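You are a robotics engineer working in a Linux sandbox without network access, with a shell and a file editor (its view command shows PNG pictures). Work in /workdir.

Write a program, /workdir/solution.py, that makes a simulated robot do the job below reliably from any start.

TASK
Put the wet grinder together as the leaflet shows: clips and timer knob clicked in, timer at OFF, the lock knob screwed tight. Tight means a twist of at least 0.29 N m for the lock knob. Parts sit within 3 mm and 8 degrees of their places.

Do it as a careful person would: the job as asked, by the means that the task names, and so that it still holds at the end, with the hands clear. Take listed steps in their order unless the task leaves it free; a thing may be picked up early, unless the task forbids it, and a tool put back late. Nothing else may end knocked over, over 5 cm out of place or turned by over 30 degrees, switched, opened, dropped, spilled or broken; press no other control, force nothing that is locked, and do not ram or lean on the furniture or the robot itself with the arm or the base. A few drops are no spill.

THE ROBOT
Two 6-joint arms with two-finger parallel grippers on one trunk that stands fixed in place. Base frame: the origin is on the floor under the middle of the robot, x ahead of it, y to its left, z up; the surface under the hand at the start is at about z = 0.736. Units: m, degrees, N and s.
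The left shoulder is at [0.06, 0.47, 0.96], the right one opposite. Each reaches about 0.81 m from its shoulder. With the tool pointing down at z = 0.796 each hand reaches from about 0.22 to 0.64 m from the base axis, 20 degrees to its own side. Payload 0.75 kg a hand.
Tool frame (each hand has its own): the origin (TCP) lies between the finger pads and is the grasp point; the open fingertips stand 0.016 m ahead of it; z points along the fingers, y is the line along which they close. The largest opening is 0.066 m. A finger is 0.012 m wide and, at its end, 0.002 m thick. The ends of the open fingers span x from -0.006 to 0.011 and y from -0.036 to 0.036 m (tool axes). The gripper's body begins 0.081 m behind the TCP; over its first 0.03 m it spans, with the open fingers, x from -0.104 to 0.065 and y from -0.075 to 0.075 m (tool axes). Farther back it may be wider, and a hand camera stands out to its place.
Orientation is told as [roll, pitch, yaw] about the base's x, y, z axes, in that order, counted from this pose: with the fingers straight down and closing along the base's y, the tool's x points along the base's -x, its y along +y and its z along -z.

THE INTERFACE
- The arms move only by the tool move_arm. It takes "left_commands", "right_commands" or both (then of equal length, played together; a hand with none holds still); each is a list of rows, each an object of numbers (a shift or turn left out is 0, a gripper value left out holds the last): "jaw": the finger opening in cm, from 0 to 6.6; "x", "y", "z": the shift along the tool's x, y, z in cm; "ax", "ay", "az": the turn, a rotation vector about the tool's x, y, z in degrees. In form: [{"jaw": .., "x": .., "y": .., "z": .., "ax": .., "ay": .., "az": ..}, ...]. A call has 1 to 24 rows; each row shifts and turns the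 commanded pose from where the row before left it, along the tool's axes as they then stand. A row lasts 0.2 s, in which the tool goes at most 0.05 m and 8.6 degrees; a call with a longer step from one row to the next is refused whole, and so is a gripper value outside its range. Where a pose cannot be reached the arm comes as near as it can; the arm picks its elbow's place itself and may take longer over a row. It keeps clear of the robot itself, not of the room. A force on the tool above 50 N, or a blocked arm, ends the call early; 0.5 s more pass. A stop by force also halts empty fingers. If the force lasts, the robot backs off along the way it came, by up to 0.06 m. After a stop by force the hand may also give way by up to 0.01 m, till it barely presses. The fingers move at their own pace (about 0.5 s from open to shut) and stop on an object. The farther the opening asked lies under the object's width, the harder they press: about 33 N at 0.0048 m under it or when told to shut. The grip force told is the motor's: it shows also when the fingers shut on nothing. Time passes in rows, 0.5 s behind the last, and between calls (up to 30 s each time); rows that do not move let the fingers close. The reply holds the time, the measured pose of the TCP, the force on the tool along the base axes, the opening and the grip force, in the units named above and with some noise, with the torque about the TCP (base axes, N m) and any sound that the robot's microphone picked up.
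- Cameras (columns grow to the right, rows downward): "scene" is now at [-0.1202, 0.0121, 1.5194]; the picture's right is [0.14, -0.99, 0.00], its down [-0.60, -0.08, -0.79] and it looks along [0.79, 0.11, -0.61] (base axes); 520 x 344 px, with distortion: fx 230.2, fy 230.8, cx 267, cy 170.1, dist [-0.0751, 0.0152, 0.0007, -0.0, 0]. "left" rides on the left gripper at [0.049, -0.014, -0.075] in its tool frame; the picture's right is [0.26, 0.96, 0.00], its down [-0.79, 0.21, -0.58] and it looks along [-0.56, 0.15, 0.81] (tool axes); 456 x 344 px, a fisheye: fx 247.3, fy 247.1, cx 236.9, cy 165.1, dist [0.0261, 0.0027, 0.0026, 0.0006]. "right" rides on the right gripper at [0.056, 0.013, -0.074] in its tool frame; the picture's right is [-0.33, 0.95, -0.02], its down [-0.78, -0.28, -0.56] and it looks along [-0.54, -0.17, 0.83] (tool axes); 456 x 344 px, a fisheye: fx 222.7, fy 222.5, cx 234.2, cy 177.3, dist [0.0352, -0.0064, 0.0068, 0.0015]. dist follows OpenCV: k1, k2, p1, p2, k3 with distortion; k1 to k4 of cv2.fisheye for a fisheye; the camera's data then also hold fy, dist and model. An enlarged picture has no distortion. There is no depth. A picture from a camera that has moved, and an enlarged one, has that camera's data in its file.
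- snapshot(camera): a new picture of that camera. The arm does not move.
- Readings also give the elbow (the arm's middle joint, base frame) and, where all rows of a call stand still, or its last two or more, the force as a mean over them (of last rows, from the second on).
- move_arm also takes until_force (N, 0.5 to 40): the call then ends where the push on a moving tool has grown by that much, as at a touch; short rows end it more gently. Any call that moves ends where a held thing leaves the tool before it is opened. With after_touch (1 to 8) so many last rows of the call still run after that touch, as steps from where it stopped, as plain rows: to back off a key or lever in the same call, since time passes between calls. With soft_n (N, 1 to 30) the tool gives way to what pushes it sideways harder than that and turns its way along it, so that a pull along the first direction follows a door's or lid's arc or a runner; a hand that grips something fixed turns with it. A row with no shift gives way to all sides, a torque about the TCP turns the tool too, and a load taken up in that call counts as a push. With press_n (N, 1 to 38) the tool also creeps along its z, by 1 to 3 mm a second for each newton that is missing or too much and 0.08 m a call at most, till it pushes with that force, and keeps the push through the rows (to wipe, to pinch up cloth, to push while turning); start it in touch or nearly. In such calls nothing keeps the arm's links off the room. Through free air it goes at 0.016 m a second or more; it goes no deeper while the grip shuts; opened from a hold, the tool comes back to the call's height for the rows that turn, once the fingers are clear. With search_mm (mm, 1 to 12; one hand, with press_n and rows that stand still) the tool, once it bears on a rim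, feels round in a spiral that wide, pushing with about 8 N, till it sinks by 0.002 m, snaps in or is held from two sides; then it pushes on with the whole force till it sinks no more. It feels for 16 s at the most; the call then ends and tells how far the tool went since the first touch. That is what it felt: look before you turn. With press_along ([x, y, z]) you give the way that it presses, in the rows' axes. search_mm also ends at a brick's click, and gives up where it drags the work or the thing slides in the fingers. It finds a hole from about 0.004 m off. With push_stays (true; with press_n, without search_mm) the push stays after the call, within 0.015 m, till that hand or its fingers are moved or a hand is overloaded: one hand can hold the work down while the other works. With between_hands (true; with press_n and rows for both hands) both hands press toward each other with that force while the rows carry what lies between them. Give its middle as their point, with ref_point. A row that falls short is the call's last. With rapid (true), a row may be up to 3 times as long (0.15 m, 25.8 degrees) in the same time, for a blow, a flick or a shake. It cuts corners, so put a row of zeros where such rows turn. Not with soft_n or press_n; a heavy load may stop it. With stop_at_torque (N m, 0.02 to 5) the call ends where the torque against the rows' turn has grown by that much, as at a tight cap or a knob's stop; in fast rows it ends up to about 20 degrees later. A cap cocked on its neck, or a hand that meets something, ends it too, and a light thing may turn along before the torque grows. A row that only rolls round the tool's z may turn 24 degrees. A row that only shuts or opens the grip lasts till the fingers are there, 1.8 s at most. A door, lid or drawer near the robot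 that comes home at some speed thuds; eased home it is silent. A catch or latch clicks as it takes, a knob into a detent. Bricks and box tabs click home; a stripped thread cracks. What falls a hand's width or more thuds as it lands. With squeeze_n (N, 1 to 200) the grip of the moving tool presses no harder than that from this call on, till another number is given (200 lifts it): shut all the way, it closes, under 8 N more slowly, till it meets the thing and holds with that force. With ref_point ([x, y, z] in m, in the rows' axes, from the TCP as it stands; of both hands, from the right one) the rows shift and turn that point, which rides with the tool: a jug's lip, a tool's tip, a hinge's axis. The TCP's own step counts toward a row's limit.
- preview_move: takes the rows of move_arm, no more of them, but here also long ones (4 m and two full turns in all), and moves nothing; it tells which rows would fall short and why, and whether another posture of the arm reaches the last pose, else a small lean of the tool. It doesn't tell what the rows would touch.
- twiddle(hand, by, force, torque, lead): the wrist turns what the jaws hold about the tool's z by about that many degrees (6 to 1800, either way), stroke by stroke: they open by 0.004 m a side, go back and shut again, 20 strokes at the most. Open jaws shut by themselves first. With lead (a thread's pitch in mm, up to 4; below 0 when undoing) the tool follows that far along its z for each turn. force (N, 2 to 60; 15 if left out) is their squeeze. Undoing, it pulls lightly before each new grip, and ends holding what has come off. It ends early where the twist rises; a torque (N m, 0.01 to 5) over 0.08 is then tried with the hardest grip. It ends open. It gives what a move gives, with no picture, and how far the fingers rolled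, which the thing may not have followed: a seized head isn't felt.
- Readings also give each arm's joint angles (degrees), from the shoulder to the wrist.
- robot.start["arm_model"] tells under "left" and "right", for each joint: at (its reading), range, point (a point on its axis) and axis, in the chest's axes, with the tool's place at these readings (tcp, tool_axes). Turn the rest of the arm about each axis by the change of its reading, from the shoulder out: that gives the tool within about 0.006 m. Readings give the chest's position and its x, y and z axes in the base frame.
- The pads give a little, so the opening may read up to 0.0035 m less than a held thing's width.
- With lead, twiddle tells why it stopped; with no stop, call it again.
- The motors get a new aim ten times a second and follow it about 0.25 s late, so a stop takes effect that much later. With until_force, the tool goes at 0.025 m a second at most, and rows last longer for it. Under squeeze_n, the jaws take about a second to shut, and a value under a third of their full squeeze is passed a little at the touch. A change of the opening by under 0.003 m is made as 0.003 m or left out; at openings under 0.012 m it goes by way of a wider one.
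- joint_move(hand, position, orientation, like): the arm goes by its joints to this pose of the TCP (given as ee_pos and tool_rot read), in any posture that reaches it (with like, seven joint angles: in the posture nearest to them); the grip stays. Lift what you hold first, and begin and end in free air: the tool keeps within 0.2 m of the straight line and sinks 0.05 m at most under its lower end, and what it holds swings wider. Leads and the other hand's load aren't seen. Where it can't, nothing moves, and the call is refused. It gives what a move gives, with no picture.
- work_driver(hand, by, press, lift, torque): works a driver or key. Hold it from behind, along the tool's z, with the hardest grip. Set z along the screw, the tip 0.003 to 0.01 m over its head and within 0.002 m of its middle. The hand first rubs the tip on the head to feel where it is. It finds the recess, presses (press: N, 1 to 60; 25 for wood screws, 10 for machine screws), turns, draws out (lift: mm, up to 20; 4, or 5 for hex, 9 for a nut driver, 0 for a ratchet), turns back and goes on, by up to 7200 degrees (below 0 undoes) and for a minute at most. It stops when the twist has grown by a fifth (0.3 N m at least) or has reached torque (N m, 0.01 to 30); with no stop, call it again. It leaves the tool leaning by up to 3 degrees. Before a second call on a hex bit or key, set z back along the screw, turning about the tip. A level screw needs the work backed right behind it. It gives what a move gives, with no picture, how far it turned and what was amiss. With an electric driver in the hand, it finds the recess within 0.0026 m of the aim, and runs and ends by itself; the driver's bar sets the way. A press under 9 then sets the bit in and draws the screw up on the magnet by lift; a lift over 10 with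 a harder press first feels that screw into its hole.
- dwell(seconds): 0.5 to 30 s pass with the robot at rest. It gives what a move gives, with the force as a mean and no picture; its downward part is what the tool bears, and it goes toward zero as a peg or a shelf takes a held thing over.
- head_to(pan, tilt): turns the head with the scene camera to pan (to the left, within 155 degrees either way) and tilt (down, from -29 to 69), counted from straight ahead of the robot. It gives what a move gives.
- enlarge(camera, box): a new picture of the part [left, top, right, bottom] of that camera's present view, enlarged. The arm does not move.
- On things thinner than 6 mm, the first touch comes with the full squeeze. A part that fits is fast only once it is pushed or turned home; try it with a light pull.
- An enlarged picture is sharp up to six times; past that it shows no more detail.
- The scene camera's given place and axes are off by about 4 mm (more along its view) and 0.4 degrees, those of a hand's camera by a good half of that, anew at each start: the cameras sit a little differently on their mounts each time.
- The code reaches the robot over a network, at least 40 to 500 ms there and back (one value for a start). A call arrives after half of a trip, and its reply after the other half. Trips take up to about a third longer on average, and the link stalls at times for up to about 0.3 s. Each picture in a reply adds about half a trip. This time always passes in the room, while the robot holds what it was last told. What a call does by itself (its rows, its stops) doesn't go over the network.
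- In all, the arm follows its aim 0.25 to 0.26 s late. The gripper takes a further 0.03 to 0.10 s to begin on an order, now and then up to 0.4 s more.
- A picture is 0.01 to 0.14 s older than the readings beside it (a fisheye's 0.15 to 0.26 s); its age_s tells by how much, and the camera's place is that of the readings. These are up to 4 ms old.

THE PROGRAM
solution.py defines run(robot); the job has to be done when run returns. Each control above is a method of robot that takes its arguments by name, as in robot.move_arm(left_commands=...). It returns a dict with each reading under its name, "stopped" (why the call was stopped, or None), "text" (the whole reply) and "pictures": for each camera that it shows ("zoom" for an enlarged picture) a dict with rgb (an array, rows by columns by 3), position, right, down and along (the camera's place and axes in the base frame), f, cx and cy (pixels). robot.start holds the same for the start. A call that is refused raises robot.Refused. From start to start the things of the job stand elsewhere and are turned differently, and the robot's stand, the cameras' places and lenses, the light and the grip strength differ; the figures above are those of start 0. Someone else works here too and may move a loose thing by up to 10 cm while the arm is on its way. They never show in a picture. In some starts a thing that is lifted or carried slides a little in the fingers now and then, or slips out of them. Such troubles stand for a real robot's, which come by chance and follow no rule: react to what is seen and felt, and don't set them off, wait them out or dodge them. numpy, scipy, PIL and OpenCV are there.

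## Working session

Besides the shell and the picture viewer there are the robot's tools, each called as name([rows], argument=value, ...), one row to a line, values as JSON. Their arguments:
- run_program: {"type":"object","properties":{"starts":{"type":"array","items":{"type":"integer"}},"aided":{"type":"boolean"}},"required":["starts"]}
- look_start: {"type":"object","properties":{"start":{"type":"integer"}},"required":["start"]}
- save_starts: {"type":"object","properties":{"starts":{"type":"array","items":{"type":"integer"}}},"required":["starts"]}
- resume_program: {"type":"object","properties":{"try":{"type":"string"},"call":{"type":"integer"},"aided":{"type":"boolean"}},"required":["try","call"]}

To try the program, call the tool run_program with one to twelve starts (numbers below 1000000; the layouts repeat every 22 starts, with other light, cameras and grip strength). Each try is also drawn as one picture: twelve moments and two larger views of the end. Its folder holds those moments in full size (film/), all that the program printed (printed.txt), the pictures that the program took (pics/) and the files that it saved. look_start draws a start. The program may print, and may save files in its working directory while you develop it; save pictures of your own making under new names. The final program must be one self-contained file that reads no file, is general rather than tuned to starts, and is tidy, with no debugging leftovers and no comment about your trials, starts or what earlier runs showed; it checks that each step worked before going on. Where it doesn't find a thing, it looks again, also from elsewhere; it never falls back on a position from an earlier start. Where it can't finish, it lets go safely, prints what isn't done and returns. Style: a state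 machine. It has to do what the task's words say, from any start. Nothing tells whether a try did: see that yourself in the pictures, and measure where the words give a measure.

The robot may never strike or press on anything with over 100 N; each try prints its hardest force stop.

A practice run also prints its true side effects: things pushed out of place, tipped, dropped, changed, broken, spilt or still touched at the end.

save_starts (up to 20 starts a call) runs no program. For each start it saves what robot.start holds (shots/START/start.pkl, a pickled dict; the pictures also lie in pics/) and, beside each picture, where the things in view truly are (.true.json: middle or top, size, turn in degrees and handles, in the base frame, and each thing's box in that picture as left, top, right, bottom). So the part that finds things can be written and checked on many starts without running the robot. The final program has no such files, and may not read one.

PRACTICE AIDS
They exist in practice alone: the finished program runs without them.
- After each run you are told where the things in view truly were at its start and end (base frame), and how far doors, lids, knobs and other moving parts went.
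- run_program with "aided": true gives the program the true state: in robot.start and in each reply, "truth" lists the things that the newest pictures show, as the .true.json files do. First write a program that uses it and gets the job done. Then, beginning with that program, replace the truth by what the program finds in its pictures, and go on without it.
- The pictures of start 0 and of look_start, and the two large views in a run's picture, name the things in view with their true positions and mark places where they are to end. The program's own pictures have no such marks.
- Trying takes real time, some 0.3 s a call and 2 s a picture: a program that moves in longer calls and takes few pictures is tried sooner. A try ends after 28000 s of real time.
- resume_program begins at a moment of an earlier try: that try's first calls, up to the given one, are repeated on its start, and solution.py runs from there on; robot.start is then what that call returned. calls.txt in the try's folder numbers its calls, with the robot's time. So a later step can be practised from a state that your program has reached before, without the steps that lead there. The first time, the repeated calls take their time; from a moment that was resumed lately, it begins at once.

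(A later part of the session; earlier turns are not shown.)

```bash
cd /workdir && cat src/40_arm* src/60_planner*
```

```text
# ---------------------------------------------------------------- the arms

class Trouble(Exception):
    """A step did not work."""


UPPER_ARM = np.array([0.05955, 0, 0.3])
FOREARM, WRIST = 0.3, 0.1997
LOWEST = np.array([-150, -100, 26, -165, 11, -170]) * DEG  # the wrist stays bent: straight, it may flip
HIGHEST = np.array([150, 68, 150, 165, 122, 170]) * DEG
STIFFNESS = np.array([2.6, 4.6, 4.6, 4.6, 4.6, 4.6]) / DEG  # N m per radian
GENTLE = np.array([1.2, 0.65, 1.0, 3.0, 2.0, 3.0]) * DEG  # the joints' steps per row under a heavy load
LIGHT, HEAVY = 0.2, 0.75  # kg
FINGERS_DOWN = np.diag([-1.0, 1.0, -1.0])


def tool_pose(p, heading, tilt):
    return pose(p, rot_z(heading) @ rot_y(np.pi - tilt))


def forward(q):
    """The tool's pose from the shoulder, and the twists that the joints give it."""
    waist = rot_z(q[0])
    elbow = waist @ rot_y(q[1]) @ UPPER_ARM
    forearm = waist @ rot_y(q[1] + q[2]) @ rot_z(q[3])
    wrist = elbow + FOREARM * forearm[:, 2]
    R = forearm @ rot_y(q[4]) @ rot_z(q[5])
    p = wrist + WRIST * R[:, 2]
    axes = np.array([UP, waist[:, 1], waist[:, 1], forearm[:, 2], forearm[:, 1], R[:, 2]])
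    pivots = np.array([0 * p, 0 * p, elbow, wrist, wrist, wrist])
    return pose(p, R), np.vstack([np.cross(axes, p - pivots).T, axes.T])


def backward(T):
    """Joint angles for any number of tool poses from the shoulder."""
    x, y, z = np.moveaxis(T[..., :3, 3] - WRIST * T[..., :3, 2], -1, 0)
    upper, kink = np.linalg.norm(UPPER_ARM), np.arctan2(UPPER_ARM[0], UPPER_ARM[2])
    bend = np.arccos(np.clip((x * x + y * y + z * z - upper ** 2 - FOREARM ** 2) / (2 * upper * FOREARM), -1, 1))
    q1, q3 = np.arctan2(y, x), bend + kink
    q2 = np.arctan2(np.hypot(x, y), z) - np.arctan2(FOREARM * np.sin(bend), upper + FOREARM * np.cos(bend)) - kink
    c1, s1, c3, s3 = (f(a)[..., None] for a in (q1, q2 + q3) for f in (np.cos, np.sin))
    out, side, up = c1 * T[..., 0, :] + s1 * T[..., 1, :], c1 * T[..., 1, :] - s1 * T[..., 0, :], T[..., 2, :]
    under, along = c3 * out - s3 * up, s3 * out + c3 * up
    q4, q6 = np.arctan2(side[..., 2], under[..., 2]), np.arctan2(along[..., 1], -along[..., 0])
    return np.stack([q1, q2, q3, q4, np.arccos(np.clip(along[..., 2], -1, 1)), q6], -1)


def leeway(q):
    """How far the nearest joint is from the end of its range."""
    return np.minimum(q - LOWEST, HIGHEST - q).min(-1)


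def sag(q, way, load):
    """How far the soft joints come to rest from their aim after moving the given way."""
    weight = 6.1 * np.sin(q[1] + 11.2 * DEG) + 3.7 * np.sin(q[1] + q[2]) + 0.2
    moment = -load * forward(q)[1][2]
    give = np.array([0, 0.175 * weight + 0.15, 0.33, 0, 0.03, 0]) + moment * [0, 2.33, 1.75, 3, 3, 3]
    friction = np.array([0.15, 0.085 * weight + 0.55 + 0.72 * moment[1], 0.43, 0.15, 0.22, 0.22])
    return (give - way * friction) * DEG


def eased(count):
    """Shares of a way for so many rows, slower at both ends."""
    pace = np.minimum(np.minimum(np.arange(count), np.arange(count)[::-1]) + 1, 2.5)
    return np.cumsum(pace) / pace.sum()


class Links(Frame):
    """The arm from shoulder to tool. Its unknowns are the joints' offsets and their give under load."""
    size = 9

    def __init__(self, parent):
        super().__init__(parent=parent)
        self.errors = np.zeros(self.size)
        self.read(np.zeros(6), 0.0)

    @staticmethod
    def bending(q, load):
        """What each unknown adds to the joint angles."""
        levers = -forward(q)[1][2]
        torque = 9.8 * load * levers + [0, 14, 11, 0, 3.5, 0] * levers - [0, 6, 4, 0, 0, 0]
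        return np.c_[np.eye(6), np.diag(torque)[:, [1, 2, 4]]]

    def read(self, q, load):
        self.q, self.effect = q, self.bending(q, load)
        self.nudge(0)

    def basis(self):
        return self.twists

    def nudge(self, change):
        self.errors = self.errors + change
        self.T, twists = forward(self.q + self.effect @ self.errors)
        self.twists = twists @ self.effect


class Arm:
    """One arm: where its hand truly is, and moves that allow for its soft joints."""

    def __init__(self, robot, side, belief):
        self.robot, self.side, self.belief = robot, side, belief
        self.sign = 1 if side == "left" else -1
        self.root = pose((0.06, self.sign * 0.47, 0.96))
        self.shoulder, self.tool, self.hand, self.grip, self.camera = (Frame() for _ in range(5))
        self.links = Links(self.shoulder)
        mount = inverse(self.told_pose(robot.start)) @ camera_pose(robot.start["pictures"][side])
        belief.put(self.shoulder, None, self.root, spread(2.5, 0.2))
        belief.loosen(self.links, np.array([1.0, 1.0, 1.0, 2.0, 2.0, 2.0, 0.1, 0.1, 0.4]) * DEG)
        belief.put(self.tool, self.links, np.eye(4), spread(1.5, (0.7, 0.7, 2.0)))
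        belief.put(self.hand, self.tool, np.eye(4), spread(0.5, 0.12))
        belief.put(self.grip, self.hand, pose(FINGERTIP), spread(0, 0))
        belief.put(self.camera, self.hand, mount, spread(2.3, 0.23))
        self.fingers = [Body(FINGERS[s], parent=self.hand) for s in (-1, 1)]
        self.palm = Body(palm_shape(mount[:3, 3]), parent=self.hand)
        self.held = None
        self.snapped = False  # whether the last sound of a push fit was that of going home
        self.aim = None  # the pose that the robot was last told, while that is known exactly
        self.bias = np.zeros((3, 6))  # what the joints sag beyond the rule, by their way: none, up, down
        self.take(robot.start)

    # readings

    def told_pose(self, reply):
        R = Rotation.from_euler("xyz", reply[self.side + "_tool_rot"], degrees=True).as_matrix()
        return pose(reply[self.side + "_ee_pos"], R @ FINGERS_DOWN)

    @property
    def load(self):
        return self.held.mass if self.held else 0.0

    @property
    def stretched(self):
        """Below this angle of the elbow, it strains the arm when shoulder and elbow work against each other."""
        return (55 + 12 * self.load) * DEG

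    def take(self, reply):
        q = np.radians(reply[self.side + "_joint angles"])[[0, 1, 3, 4, 5, 6]]
        q[[0, 3, 5]] *= -self.sign
        T, twists = forward(q)
        scaled = twists / spread(1, 1)[:, None]
        miss = difference(self.told_pose(reply), self.root @ T) / spread(1, 1)
        self.q = q + np.linalg.solve(scaled.T @ scaled + np.eye(6) / DEG ** 2, scaled.T @ miss)
        keep = np.exp(-np.abs(self.q - self.links.q).max() / (15 * DEG))
        self.links.read(self.q, self.load)
        self.hand.T = nudged(np.eye(4), keep * difference(self.hand.T, np.eye(4)))
        self.belief.loosen(self.hand, spread(0.6, 0.15) * (1 + self.load) * np.sqrt(1 - keep ** 2), keep)
        self.reply, self.width = reply, reply[self.side + "_gripper_width"]
        self.force, self.torque = np.array(reply[self.side + "_contact_force"]), np.array(reply[self.side + "_moment"])
        for finger, s in zip(self.fingers, (-1, 1)):
            finger.T = pose((0, s * self.width / 2, 0))

    def joints(self, poses):
        """The joint readings at which the hand truly has these poses."""
        T = inverse(self.shoulder.T) @ poses @ inverse(self.tool.T @ self.hand.T)
        q = backward(T)
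        return q - (self.links.bending(q, self.load) if q.ndim == 1 else self.links.effect) @ self.links.errors

    def pose_at(self, q):
        return self.shoulder.T @ forward(q + self.links.effect @ self.links.errors)[0] @ self.tool.T @ self.hand.T

    def tip(self, T):
        """Where the fingertips are, or what they hold, when the hand has a pose."""
        return apply(T, self.held.seen_from(self.hand)[:3, 3] if self.held else FINGERTIP)

    def leaning(self, point, angle):
        """The turn about a point that leans a hand toward the shoulder."""
        return about(point, rotation(angle * unit(np.cross(point - self.root[:3, 3], UP))))

    def leaned(self, T, elbow=LOWEST[2], shoulder=np.inf):
        """The pose, leaned about its tip as far as the arm's length demands."""
        lean = self.leaning(self.tip(T), 0.3 * DEG)
        for _ in range(100):
            q = self.joints(T)
            if q[2] > elbow and (q[1] < shoulder or q[2] > self.stretched):
                break
            T = lean @ T
        return T

    def above(self, T, height):
        """The pose raised, and leaned so far that the shoulder of a stretched arm goes up with its elbow."""
        shoulder = self.joints(T)[1] - 0.5 * height if height > MM else np.inf
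        return self.leaned(shifted(T, height * UP), 28 * DEG, shoulder)

    def spared(self, T):
        """The pose, leaned outward about a weighty load so that the shoulder need not lift it."""
        for _ in range(int(10 + 30 * self.load) * (self.load > LIGHT)):
            if self.joints(T)[1] > self.q[1]:
                break
            T = self.leaning(self.tip(T), -0.1 * DEG) @ T
        return T

    # commands

    def jump(self, q):
        """Goes to a posture by a move that tells the robot its aim anew."""
        aim = self.root @ forward(q)[0]
        angles = Rotation.from_matrix(aim[:3, :3] @ FINGERS_DOWN).as_euler("xyz", degrees=True)
        self.aim, like = None, np.degrees(np.insert(q * [-self.sign, 1, 1, -self.sign, 1, -self.sign], 2, 0))
        self.take(self.robot.joint_move(hand=self.side, position=aim[:3, 3].tolist(), orientation=angles.tolist(),
                                        like=like.tolist()))
        self.check_stop()
        self.aim = aim

    def check_stop(self):
        if self.reply["stopped"] or "out of reach" in self.reply["text"]:
            raise Trouble(f"the {self.side} arm was stopped: {self.reply['stopped'] or 'out of reach'}")

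    def rows_to(self, aim, least):
        twist = difference(aim, self.aim)
        count = int(max(np.linalg.norm(twist[:3]) / 0.049, np.linalg.norm(twist[3:]) / (8.5 * DEG), least)) + 1
        rows = []
        for _ in range(count):
            step = self.aim[:3, :3].T @ twist.reshape(2, 3).T / count
            rows.append(dict(zip(("x", "y", "z", "ax", "ay", "az"), np.r_[step[:, 0] * 100, step[:, 1] / DEG].tolist())))
            self.aim = nudged(self.aim, twist / count)
        return rows

    def send(self, rows, **how):
        aim, self.aim = self.aim, None
        for k in range(0, len(rows), 24):
            self.take(self.robot.move_arm(**{self.side + "_commands": rows[k:k + 24]}, **how))
            for sound in re.findall(r"\b(snap|pop)\b", self.reply["text"].partition("heard")[2]):
                self.snapped = sound == "snap"
            self.check_stop()
        self.aim = aim

    def aim_for(self, q, way, force=0.0):
        torque = np.broadcast_to(force, 3) @ forward(q)[1][:3]
        return q - sag(q, way, self.load) - self.bias[way, range(6)] + (torque + 0.16 * way * np.abs(torque)) / STIFFNESS

    def follow(self, postures, force=0.0, jaw=None, jaw_row=0, free=True, gentle=False, **how):
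        """Goes through joint postures, one for each row, pushing with a force on top of carrying the load.

        Where the way was free, the miss at its end corrects later moves.
        """
        rows, last, way = [], self.q, np.zeros(6, int)
        if self.aim is None:
            self.jump(self.aim_for(last, way))
        for q, push in zip(postures, np.broadcast_to(force, (len(postures), 3))):
            moving = np.abs(q - last) > np.array([0.03, 0.08, 0.08, 0.15, 0.1, 0.2]) * DEG
            least = np.abs((q - last) / GENTLE).max() * (gentle or self.load > HEAVY)
            way, last = np.where(moving, np.sign(q - last).astype(int), way), np.where(moving, q, last)
            rows += self.rows_to(self.root @ forward(self.aim_for(q, way, push))[0], least)
        if jaw is not None:
            rows[jaw_row]["jaw"] = float(np.clip(jaw * 100, 0, 6.6))
        self.send(rows, **how)
        if free:
            miss = np.clip(self.q - postures[-1], -0.6 * DEG, 0.6 * DEG)
            self.bias += 0.25 * miss * np.where(np.array([0, 1, -1])[:, None] == way, 1, 0.4)

    def line(self, goal, step):
        """Postures along the straight way of the hand to a pose."""
        twist = difference(goal, self.hand.world)
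        count = int(max(np.linalg.norm(twist[:3]) / step, np.linalg.norm(twist[3:]) / (6 * DEG)) + 1.9)
        return np.array([self.joints(nudged(self.hand.world, share * twist)) for share in eased(count)])

    def slide(self, goal, step=12 * MM, **how):
        self.trace(self.line(goal, step), **how)

    def trace(self, postures, **how):
        if leeway(postures).min() < -3 * DEG or np.abs(np.diff(np.vstack([self.q, postures]), axis=0)).max() > 1.5:
            raise Trouble(f"the {self.side} arm does not reach that far")
        self.follow(postures, **how)

    def push(self, postures, force, **how):
        """Moves in touch with something; a stop by force or torque only ends the move."""
        try:
            self.trace(postures, force=force, free=False, **how)
        except Trouble as trouble:
            note(str(trouble)[:80])
            if self.aim is not None:
                raise

    def relax(self, **how):
        self.follow(np.array([self.q] * 2), free=False, **how)

    def set_jaw(self, width, **how):
        self.send([{"jaw": float(np.clip(width * 100, 0, 6.6))}], **how)

    def cloud(self, width):
        """Points on the hand at an opening, and the room that each needs."""
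        points = np.vstack([FINGERS[s].cloud(5 * MM) + [0, s * width / 2, 0] for s in (-1, 1)]
                           + [self.palm.shape.cloud(11 * MM)])
        return points, MM + 0.1 * (FINGERTIP[2] - points[:, 2])


# ---------------------------------------------------------------- planning holds and ways

PICK_GAP, RELEASE_GAP = 14 * MM, 7 * MM  # how much wider than a part the fingers open
HOVER = 35 * MM


def distances(points, obstacles, limit):
    low, high = (f(points.reshape(-1, 3), axis=0) for f in (np.min, np.max))
    near = [body for body in obstacles
            if np.linalg.norm(body.middle - np.clip(body.middle, low, high)) < 1.1 * body.shape.reach + limit]
    return np.min([np.full(points.shape[:-1], limit)] + [body.distance(points, limit) for body in near], axis=0)


def strain(arm, poses, mass):
    """How awkward hand poses are for an arm; infinite where it does not reach them."""
    q = arm.joints(poses)
    _, _, elbow, roll, pitch, spin = np.moveaxis(np.abs(q) / DEG, -1, 0)
    cost = ((0.12 + mass) * (np.maximum(56 - elbow, 0) / 10) ** 2 + (np.maximum(44 - elbow, 0) / 8) ** 2
            + 0.2 * (roll / 70) ** 2 + 0.2 * (np.maximum(28 - pitch, 0) / 8) ** 2 + 0.25 * (spin / 140) ** 4)
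    return np.where(leeway(q) > 1.5 * DEG, cost, np.inf)


def crowding(arm, T, opening, obstacles, most=5 * MM, every=1):
    """How tight it is around the hand in a pose; infinite where it does not fit."""
    points, need = (values[::every] for values in arm.cloud(min(opening, WIDEST)))
    room = (distances(apply(T, points), obstacles, 2 * most) / np.minimum(need, most)).min()
< truncated lines 315-427 >
...tions = self.options(arm, part, part.seat.world, RELEASE_GAP, part.entry + 7 * MM, own, self.spins(part))
            options.slack = part.kind.slack
            seat[arm] = options.by_hold()
            take[arm].favour(options, 0.3 * part.mass)
            costs = take[arm].by_hold() + seat[arm]
            h = costs.argmin()
            plans.append(Plan(costs[h], arm, part, *take[arm].best(h)[1:], spin=options.spin(h)))
        best, detour = min(plans, key=lambda plan: plan.cost), 5.0
        if best.cost > detour + min(costs.min() for costs in seat.values()):
            legs = []
            for extra, where in self.stopovers(part):
                down = [self.options(arm, part, where, RELEASE_GAP, HOVER, take[arm].cost.min(1) + extra + detour)
                        for arm in arms if np.isfinite(take[arm].cost).any()]
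                up = [self.options(arm, part, where, PICK_GAP, HOVER, seat[arm]) for arm in arms if np.isfinite(seat[arm]).any()]
                legs += [(a.cost.min() + b.cost.min(), a, b, where) for a in down for b in up
                         if a.cost.min() + b.cost.min() < best.cost]
            for bound, down, up, where in sorted(legs, key=lambda leg: leg[0]):
                if bound > best.cost - 0.5:
                    break
                if down.cost.min() + up.best()[0] < best.cost and down.best()[0] + up.best()[0] < best.cost:
                    best = Plan(down.best()[0] + up.best()[0], down.arm, part, *take[down.arm].best(down.best()[1])[1:], where)
        return best

    def stopovers(self, part):
        """Free places on the boards, the base and the fitted cover where a part can lie for a new hold, with a cost."""
        scene, base = self.scene, self.scene.base
        radius = np.linalg.norm(part.shape.half[:2])
        top = base.shape.solids[0].corners
        middle, half = (top.max(0) + top.min(0)) / 2, np.ptp(top, axis=0) / 2 - radius - 6 * MM
        rim = [middle + half * (x, y, 0) for s in (-1, 1) for t in np.linspace(-0.85, 0.85, 7) for x, y in ((s, t), (t, s))]
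        rim += list(0.06 * Round.spokes(1, 0.7))
        spots = scene.ground(np.vstack([base.point(rim), GRID[::8, ::8].reshape(-1, 3)]), part)
        around = scene.ground(spots[:, None] + (radius + 4 * MM) * Round.spokes(1, 0.7), part)
        free = distances(spots + 8 * MM * UP, scene.known(part, base), 0.1) > radius + 8 * MM
        free &= (np.ptp(around[..., 2], axis=1) < MM) & (spots[:, 2] > scene.table.at[2] + MM)
        for point in self.uneven + [base.at, scene.drum.at]:
            free &= np.linalg.norm((spots - point)[:, :2], axis=1) > radius + 0.07
        free |= (around[..., 2] > base.point(0.17 * UP)[2]).all(1)
        far = np.max([np.linalg.norm((spots - arm.root[:3, 3])[:, :2], axis=1) for arm in scene.arms], axis=0)
        on_base = np.arange(len(spots)) < len(rim)
        chosen = np.flatnonzero(free)[np.argsort((far - on_base)[free])][:(free & on_base).sum() + 16]
        rest = part.kind.rests[1 if part.name == "clip" else 0]
        return [(1.0 * (on_base[k] and part.name == "stone"), part.resting(spots[k], rot_z(yaw * DEG) @ rest))
                for k in chosen for yaw in np.arange(0, part.kind.period(rest), 20)]

    def settings(self, arm, where, rise, extra=0.0):
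        """The options for setting down the held part as it now lies in the hand."""
        return Options(arm, arm.held, where, arm.hand.seen_from(arm.held)[None], [arm.width + RELEASE_GAP], np.array([extra]),
                       rise, self.scene.obstacles(arm.held))

    def placing(self, arm, where, rise):
        """The best pose of the hand for setting down the held part at a place, if there is one."""
        options = self.settings(arm, where, rise)
        options.slack = arm.held.kind.slack
        cost, _, T = options.best()
        return T if cost < np.inf else None

    def resting_place(self, arm):
        """The free place where the held part is most easily set down, if there is one."""
        places = [(self.settings(arm, where, HOVER, extra), where) for extra, where in self.stopovers(arm.held)]
        best = (np.inf, None)
        for options, where in sorted(places, key=lambda place: place[0].cost.min()):
            if options.cost.min() < best[0] and options.best()[0] < best[0]:
                best = (options.best()[0], where)
        return best[1]

    def pressing(self, part, busy):
        """The plan for pressing on a part with the shut fingertips."""
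        presses, plans = CLIP_PRESSES if part.name == "clip" else KNOB_PRESSES, []
        for arm in self.scene.arms:
            extra = np.array([press.cost for press in presses]) + 0.5 * (arm is not busy)
            helps = [(0.4 * cost, spin, motion) for cost, spin, motion in self.spins(part)]
            options = Options(arm, part, part.world, self.grips(part, presses), 0 * extra, extra, 10 * MM,
                              self.scene.obstacles(part), helps)
            cost, h, T = options.best()
            plans.append(Plan(cost, arm, part, 0, T, spin=options.spin(h)))
        return self.cheapest(plans, f"no hand can press the {part.name}")

    @staticmethod
    def cheapest(plans, complaint):
        best = min(plans, key=lambda plan: plan.cost)
        if np.isinf(best.cost):
            raise Trouble(complaint)
        return best

    # drawing the base nearer

    def base_shift(self, worth):
        """The straight shift that brings the base nearest to the arms, clear of all else, if it gains enough reach."""
        scene, base = self.scene, self.scene.base
        foot = base.shape.solids[1]
        outline = foot.surface(0.02)
        outline = outline[(outline[:, 2] < 2 * MM) & (foot.distance(outline + 0.02 * UP) > -MM)]
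        outline = base.point(np.vstack([outline + z * UP for z in (-0.04, 0.005, 0.015, 0.04)]))
        shifts = np.array([(x, y, 0) for x in np.arange(0, -0.2, -0.005) for y in np.arange(-0.08, 0.081, 0.005)])
        length, moved = np.linalg.norm(shifts, axis=1), outline + shifts[:, None]
        overhang = (np.polyval(scene.front, moved[..., 1]) - moved[..., 0]).max(1)
        left, right = (np.linalg.norm((base.at + shifts - arm.root[:3, 3])[:, :2], axis=1) for arm in scene.arms)
        cost = (np.maximum(right, 0.53) + 1.5 * np.maximum(right, 0.6) + 0.4 * np.maximum(left, 0.53)
                + np.maximum(left, 0.6) + 3 * np.maximum(left, 0.62) + 0.1 * length + 1.2 * np.maximum(overhang, 0))
        free = (overhang < 40 * MM) & (moved[..., 0].min(1) > 0.21) & (cost < cost[length.argmin()] - worth) & (length > 12 * MM)
        needs = [(other, other.distance(outline, (3 if other in scene.boards else 8) * MM).min() - MM)
                 for other in scene.boards + scene.known(base)]
        for shift in shifts[free][np.argsort(cost[free])]:
            if all(other.distance(outline + share * shift, 8 * MM).min() > need
                   for share in np.linspace(1, 0, 12) for other, need in needs):
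                return shift
        return None

    def pulling(self, shift, busy):
        """The plan for taking the base by its shaft so as to shift it, if an arm reaches."""
        base, plans = self.scene.base, []
        for arm in self.scene.arms:
            own = np.array([hold.cost for hold in base.kind.holds]) + 0.3 * (arm is not busy)
            options = self.options(arm, base, base.world, 2 * PICK_GAP, HOVER, own)
            options.cost += 4 * (1 - (options.poses[..., :3, 1] @ unit(shift)) ** 2)
            options.cost += 2 * (arm.joints(options.poses)[..., 5] / (100 * DEG)) ** 4
            cost, h, T = options.best()
            plans += [Plan(cost, arm, base, h, T)] * int(cost < np.inf)
        return min(plans, key=lambda plan: plan.cost, default=None)

    @staticmethod
    def towing(arm, step):
        """Postures that draw the fingertips along a step.

        The hand swings round them, so that waist and wrist do the work and shoulder and elbow stand still.
        """
        T, shoulder, postures = arm.hand.world, arm.shoulder.at * FLAT, []
        tip, wrist = apply(T, np.array([FINGERTIP, -WRIST * UP])) * FLAT
        reach, hand = np.linalg.norm(wrist - shoulder), np.linalg.norm(wrist - tip)
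        side = np.sign(np.cross(shoulder - tip, wrist - tip)[2])
        for share in eased(int(np.linalg.norm(step) / (4 * MM)) + 3):
            inward = shoulder - tip - share * step
            cos = (inward @ inward + hand ** 2 - reach ** 2) / (2 * np.linalg.norm(inward) * hand)
            turn = heading_of(inward) + side * np.arccos(np.clip(cos, -1, 1)) - heading_of(wrist - tip)
            q = arm.joints(shifted(about(tip, rot_z(turn)) @ T, share * step))
            if not -0.35 < cos < 1 or leeway(q) < 0:
                break
            postures.append(np.r_[q[0], arm.q[1:3], q[3:]])
        return np.array(postures)

    # turning things on the shaft

    @staticmethod
    def arc(arm, T, hub, angle):
        """How a hand that holds something as in T best turns it about the vertical: a cost, where it starts, how far it gets."""
        step = np.copysign(5 * DEG, angle)
        ring = np.array([about(hub, rot_z(k * step)) for k in range(144)]) @ T
        costs = strain(arm, ring, 0)
        costs[1:][np.abs(np.diff(arm.joints(ring), axis=0)).max(1) > 15 * DEG] = np.inf
        for count in range(min(int(angle / step) + 1, 60), 0, -1):
            worst = np.lib.stride_tricks.sliding_window_view(costs, count + 1).max(1)
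            if worst.min() < 0.75:
                return worst.min(), ring[worst.argmin()], step * min(angle / step, count)
        return np.inf, T, 0.0

    def stroke(self, part, angle, busy):
        """The plan for taking a part that sits on the shaft so as to turn it by as much of an angle as can be."""
        plans = []
        for arm in self.scene.arms:
            options = self.options(arm, part, part.world, PICK_GAP, 0, np.array([hold.cost for hold in part.kind.holds]))
            for h in np.unique(options.poses[:, 0, 2, 0].round(1), return_index=True)[1]:
                cost, T, spin = self.arc(arm, options.poses[h, 0], part.at, angle)
                cost += part.kind.holds[h].cost + 0.5 * (arm is not busy) + 2 * abs(angle) / max(abs(spin), DEG)
                cost += crowding(arm, T, options.widths[h], self.scene.obstacles()) + strain(arm, shifted(T, HOVER * UP), 0)
                plans.append(Plan(cost, arm, part, h, T, spin=spin))
        return self.cheapest(plans, f"no hand can turn the {part.name}")

    # ways through free air

    @staticmethod
    def ladder(arm, q, ceiling):
        """Postures that raise the hand step by step, drawing it in where the arm does not reach."""
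        rungs, T = [q], arm.pose_at(q)
        while T[2, 3] < ceiling:
            T = arm.above(T, 15 * MM)
            for _ in range(12):
                q = arm.joints(T)
                if q[4] >= min(18 * DEG, rungs[0][4]) and abs(q[3] - rungs[-1][3]) < 15 * DEG:
                    break
                T = pose(T[:3, 3], arm.pose_at(np.r_[q[:3], rungs[-1][3:]])[:3, :3])
            if leeway(q) < -2 * DEG:
                break
            rungs.append(q)
        return np.array(rungs)

    @staticmethod
    def paced(corners, pace):
        """Postures, one for each row, along a line of postures."""
        corners = np.vstack([np.linspace(a, b, int(np.abs(b - a).max() / 0.1) + 2)[:-1]
                             for a, b in zip(corners, corners[1:])] + [corners[-1:]])
        poses = [forward(q)[0] for q in corners]
        steps = np.array([difference(b, a) for a, b in zip(poses, poses[1:])])
        rows = np.max([np.linalg.norm(steps[:, :3], axis=1) / 0.042, np.linalg.norm(steps[:, 3:], axis=1) / (7.8 * DEG),
                       np.abs(np.diff(corners, axis=0)).max(1) / (14 * DEG)], axis=0) / pace
        way = np.r_[0, np.cumsum(rows + 1e-6)]
        peak = (corners[:, 1] + corners[:, 2] / 2).argmin()
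        stations = np.union1d(eased(int(way[-1]) + 3) * way[-1], [way[peak]] * int(0.01 < way[peak] < way[-1] - 0.01))
        return np.array([np.interp(stations, way, joint) for joint in corners.T]).T

    def route(self, arm, goal):
        """Postures that lead the hand, with what it holds, over everything to a pose."""
        points, obstacles = arm.cloud(WIDEST if arm.held is None else arm.width)[0][::3], self.scene.obstacles(arm.held)
        if arm.held:
            points = np.vstack([points, apply(arm.held.seen_from(arm.hand), arm.held.cloud())])
        if leeway(arm.joints(goal)) < -2 * DEG:
            raise Trouble(f"the {arm.side} arm does not reach that far")
        ladders = [self.ladder(arm, q, self.scene.table.at[2] + 0.36) for q in (arm.q, arm.joints(goal))]
        heights = [np.array([arm.pose_at(q)[2, 3] for q in ladder]) for ladder in ladders]
        best = (-np.inf, 0, 0)
        for level in np.arange(min(h[0] for h in heights), max(h[-1] for h in heights) + 0.02, 0.02):
            i, j = (min((h < level).sum(), len(h) - 1) for h in heights)
            corners = self.crossing(arm, ladders[0][i], ladders[1][j])
            way = np.vstack([np.linspace(a, b, int(np.abs((b - a) * [3, 3, 2, 1, 1, 0.5]).max() / 0.1) + 2)
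                             for a, b in zip(corners, corners[1:])])
            room = min(distances(apply(arm.pose_at(self.levelled(arm, q, goal)), points), obstacles, 20 * MM).min() for q in way)
            best = max(best, (room - 0.01 * level, i, j))
            if room >= min((16 + 3 * arm.load) * MM, 0.1 * np.abs(corners[-1] - corners[0]).max() - 2 * MM, 19 * MM):
                break
        _, i, j = best
        corners = np.vstack([ladders[0][:i], self.crossing(arm, ladders[0][i], ladders[1][j]), ladders[1][:j][::-1]])
        return np.array([self.levelled(arm, q, goal) for q in self.paced(corners, 0.55 if arm.load > LIGHT else 1.0)])

    @staticmethod
    def crossing(arm, a, b):
        """The corners of the way between two postures.

        Where it is stretched, an arm with a weighty load first goes up in shoulder and elbow, then down in both.
        """
        if arm.load < LIGHT or min(a[2], b[2]) > arm.stretched:
            return np.array([a, b])
        foot = a + (b - a) * np.clip((a[2] - arm.stretched) / (a[2] - b[2] + 1e-9), 0, 1)
        start, end = (foot, b) if b[2] < a[2] else (a, foot)
        top = (end if b[2] < a[2] else start).copy()
        top[1:3] = np.minimum(start, end)[1:3] - 0.6 * DEG
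        top[4] += ((end if b[2] < a[2] else start) - top).sum()
        return np.array([a, start, top, end, b])

    @staticmethod
    def levelled(arm, q, goal):
        """The posture with the wrist set so that the hand leans as much as at its goal and a heavy load stays level."""
        if arm.load < HEAVY:
            return q
        T = arm.pose_at(q)
        upright = rotation(np.cross(T[:3, :3] @ goal[2, :3], UP))
        return np.r_[q[:3], arm.joints(about(apply(T, -WRIST * UP), upright) @ T)[3:]]
```

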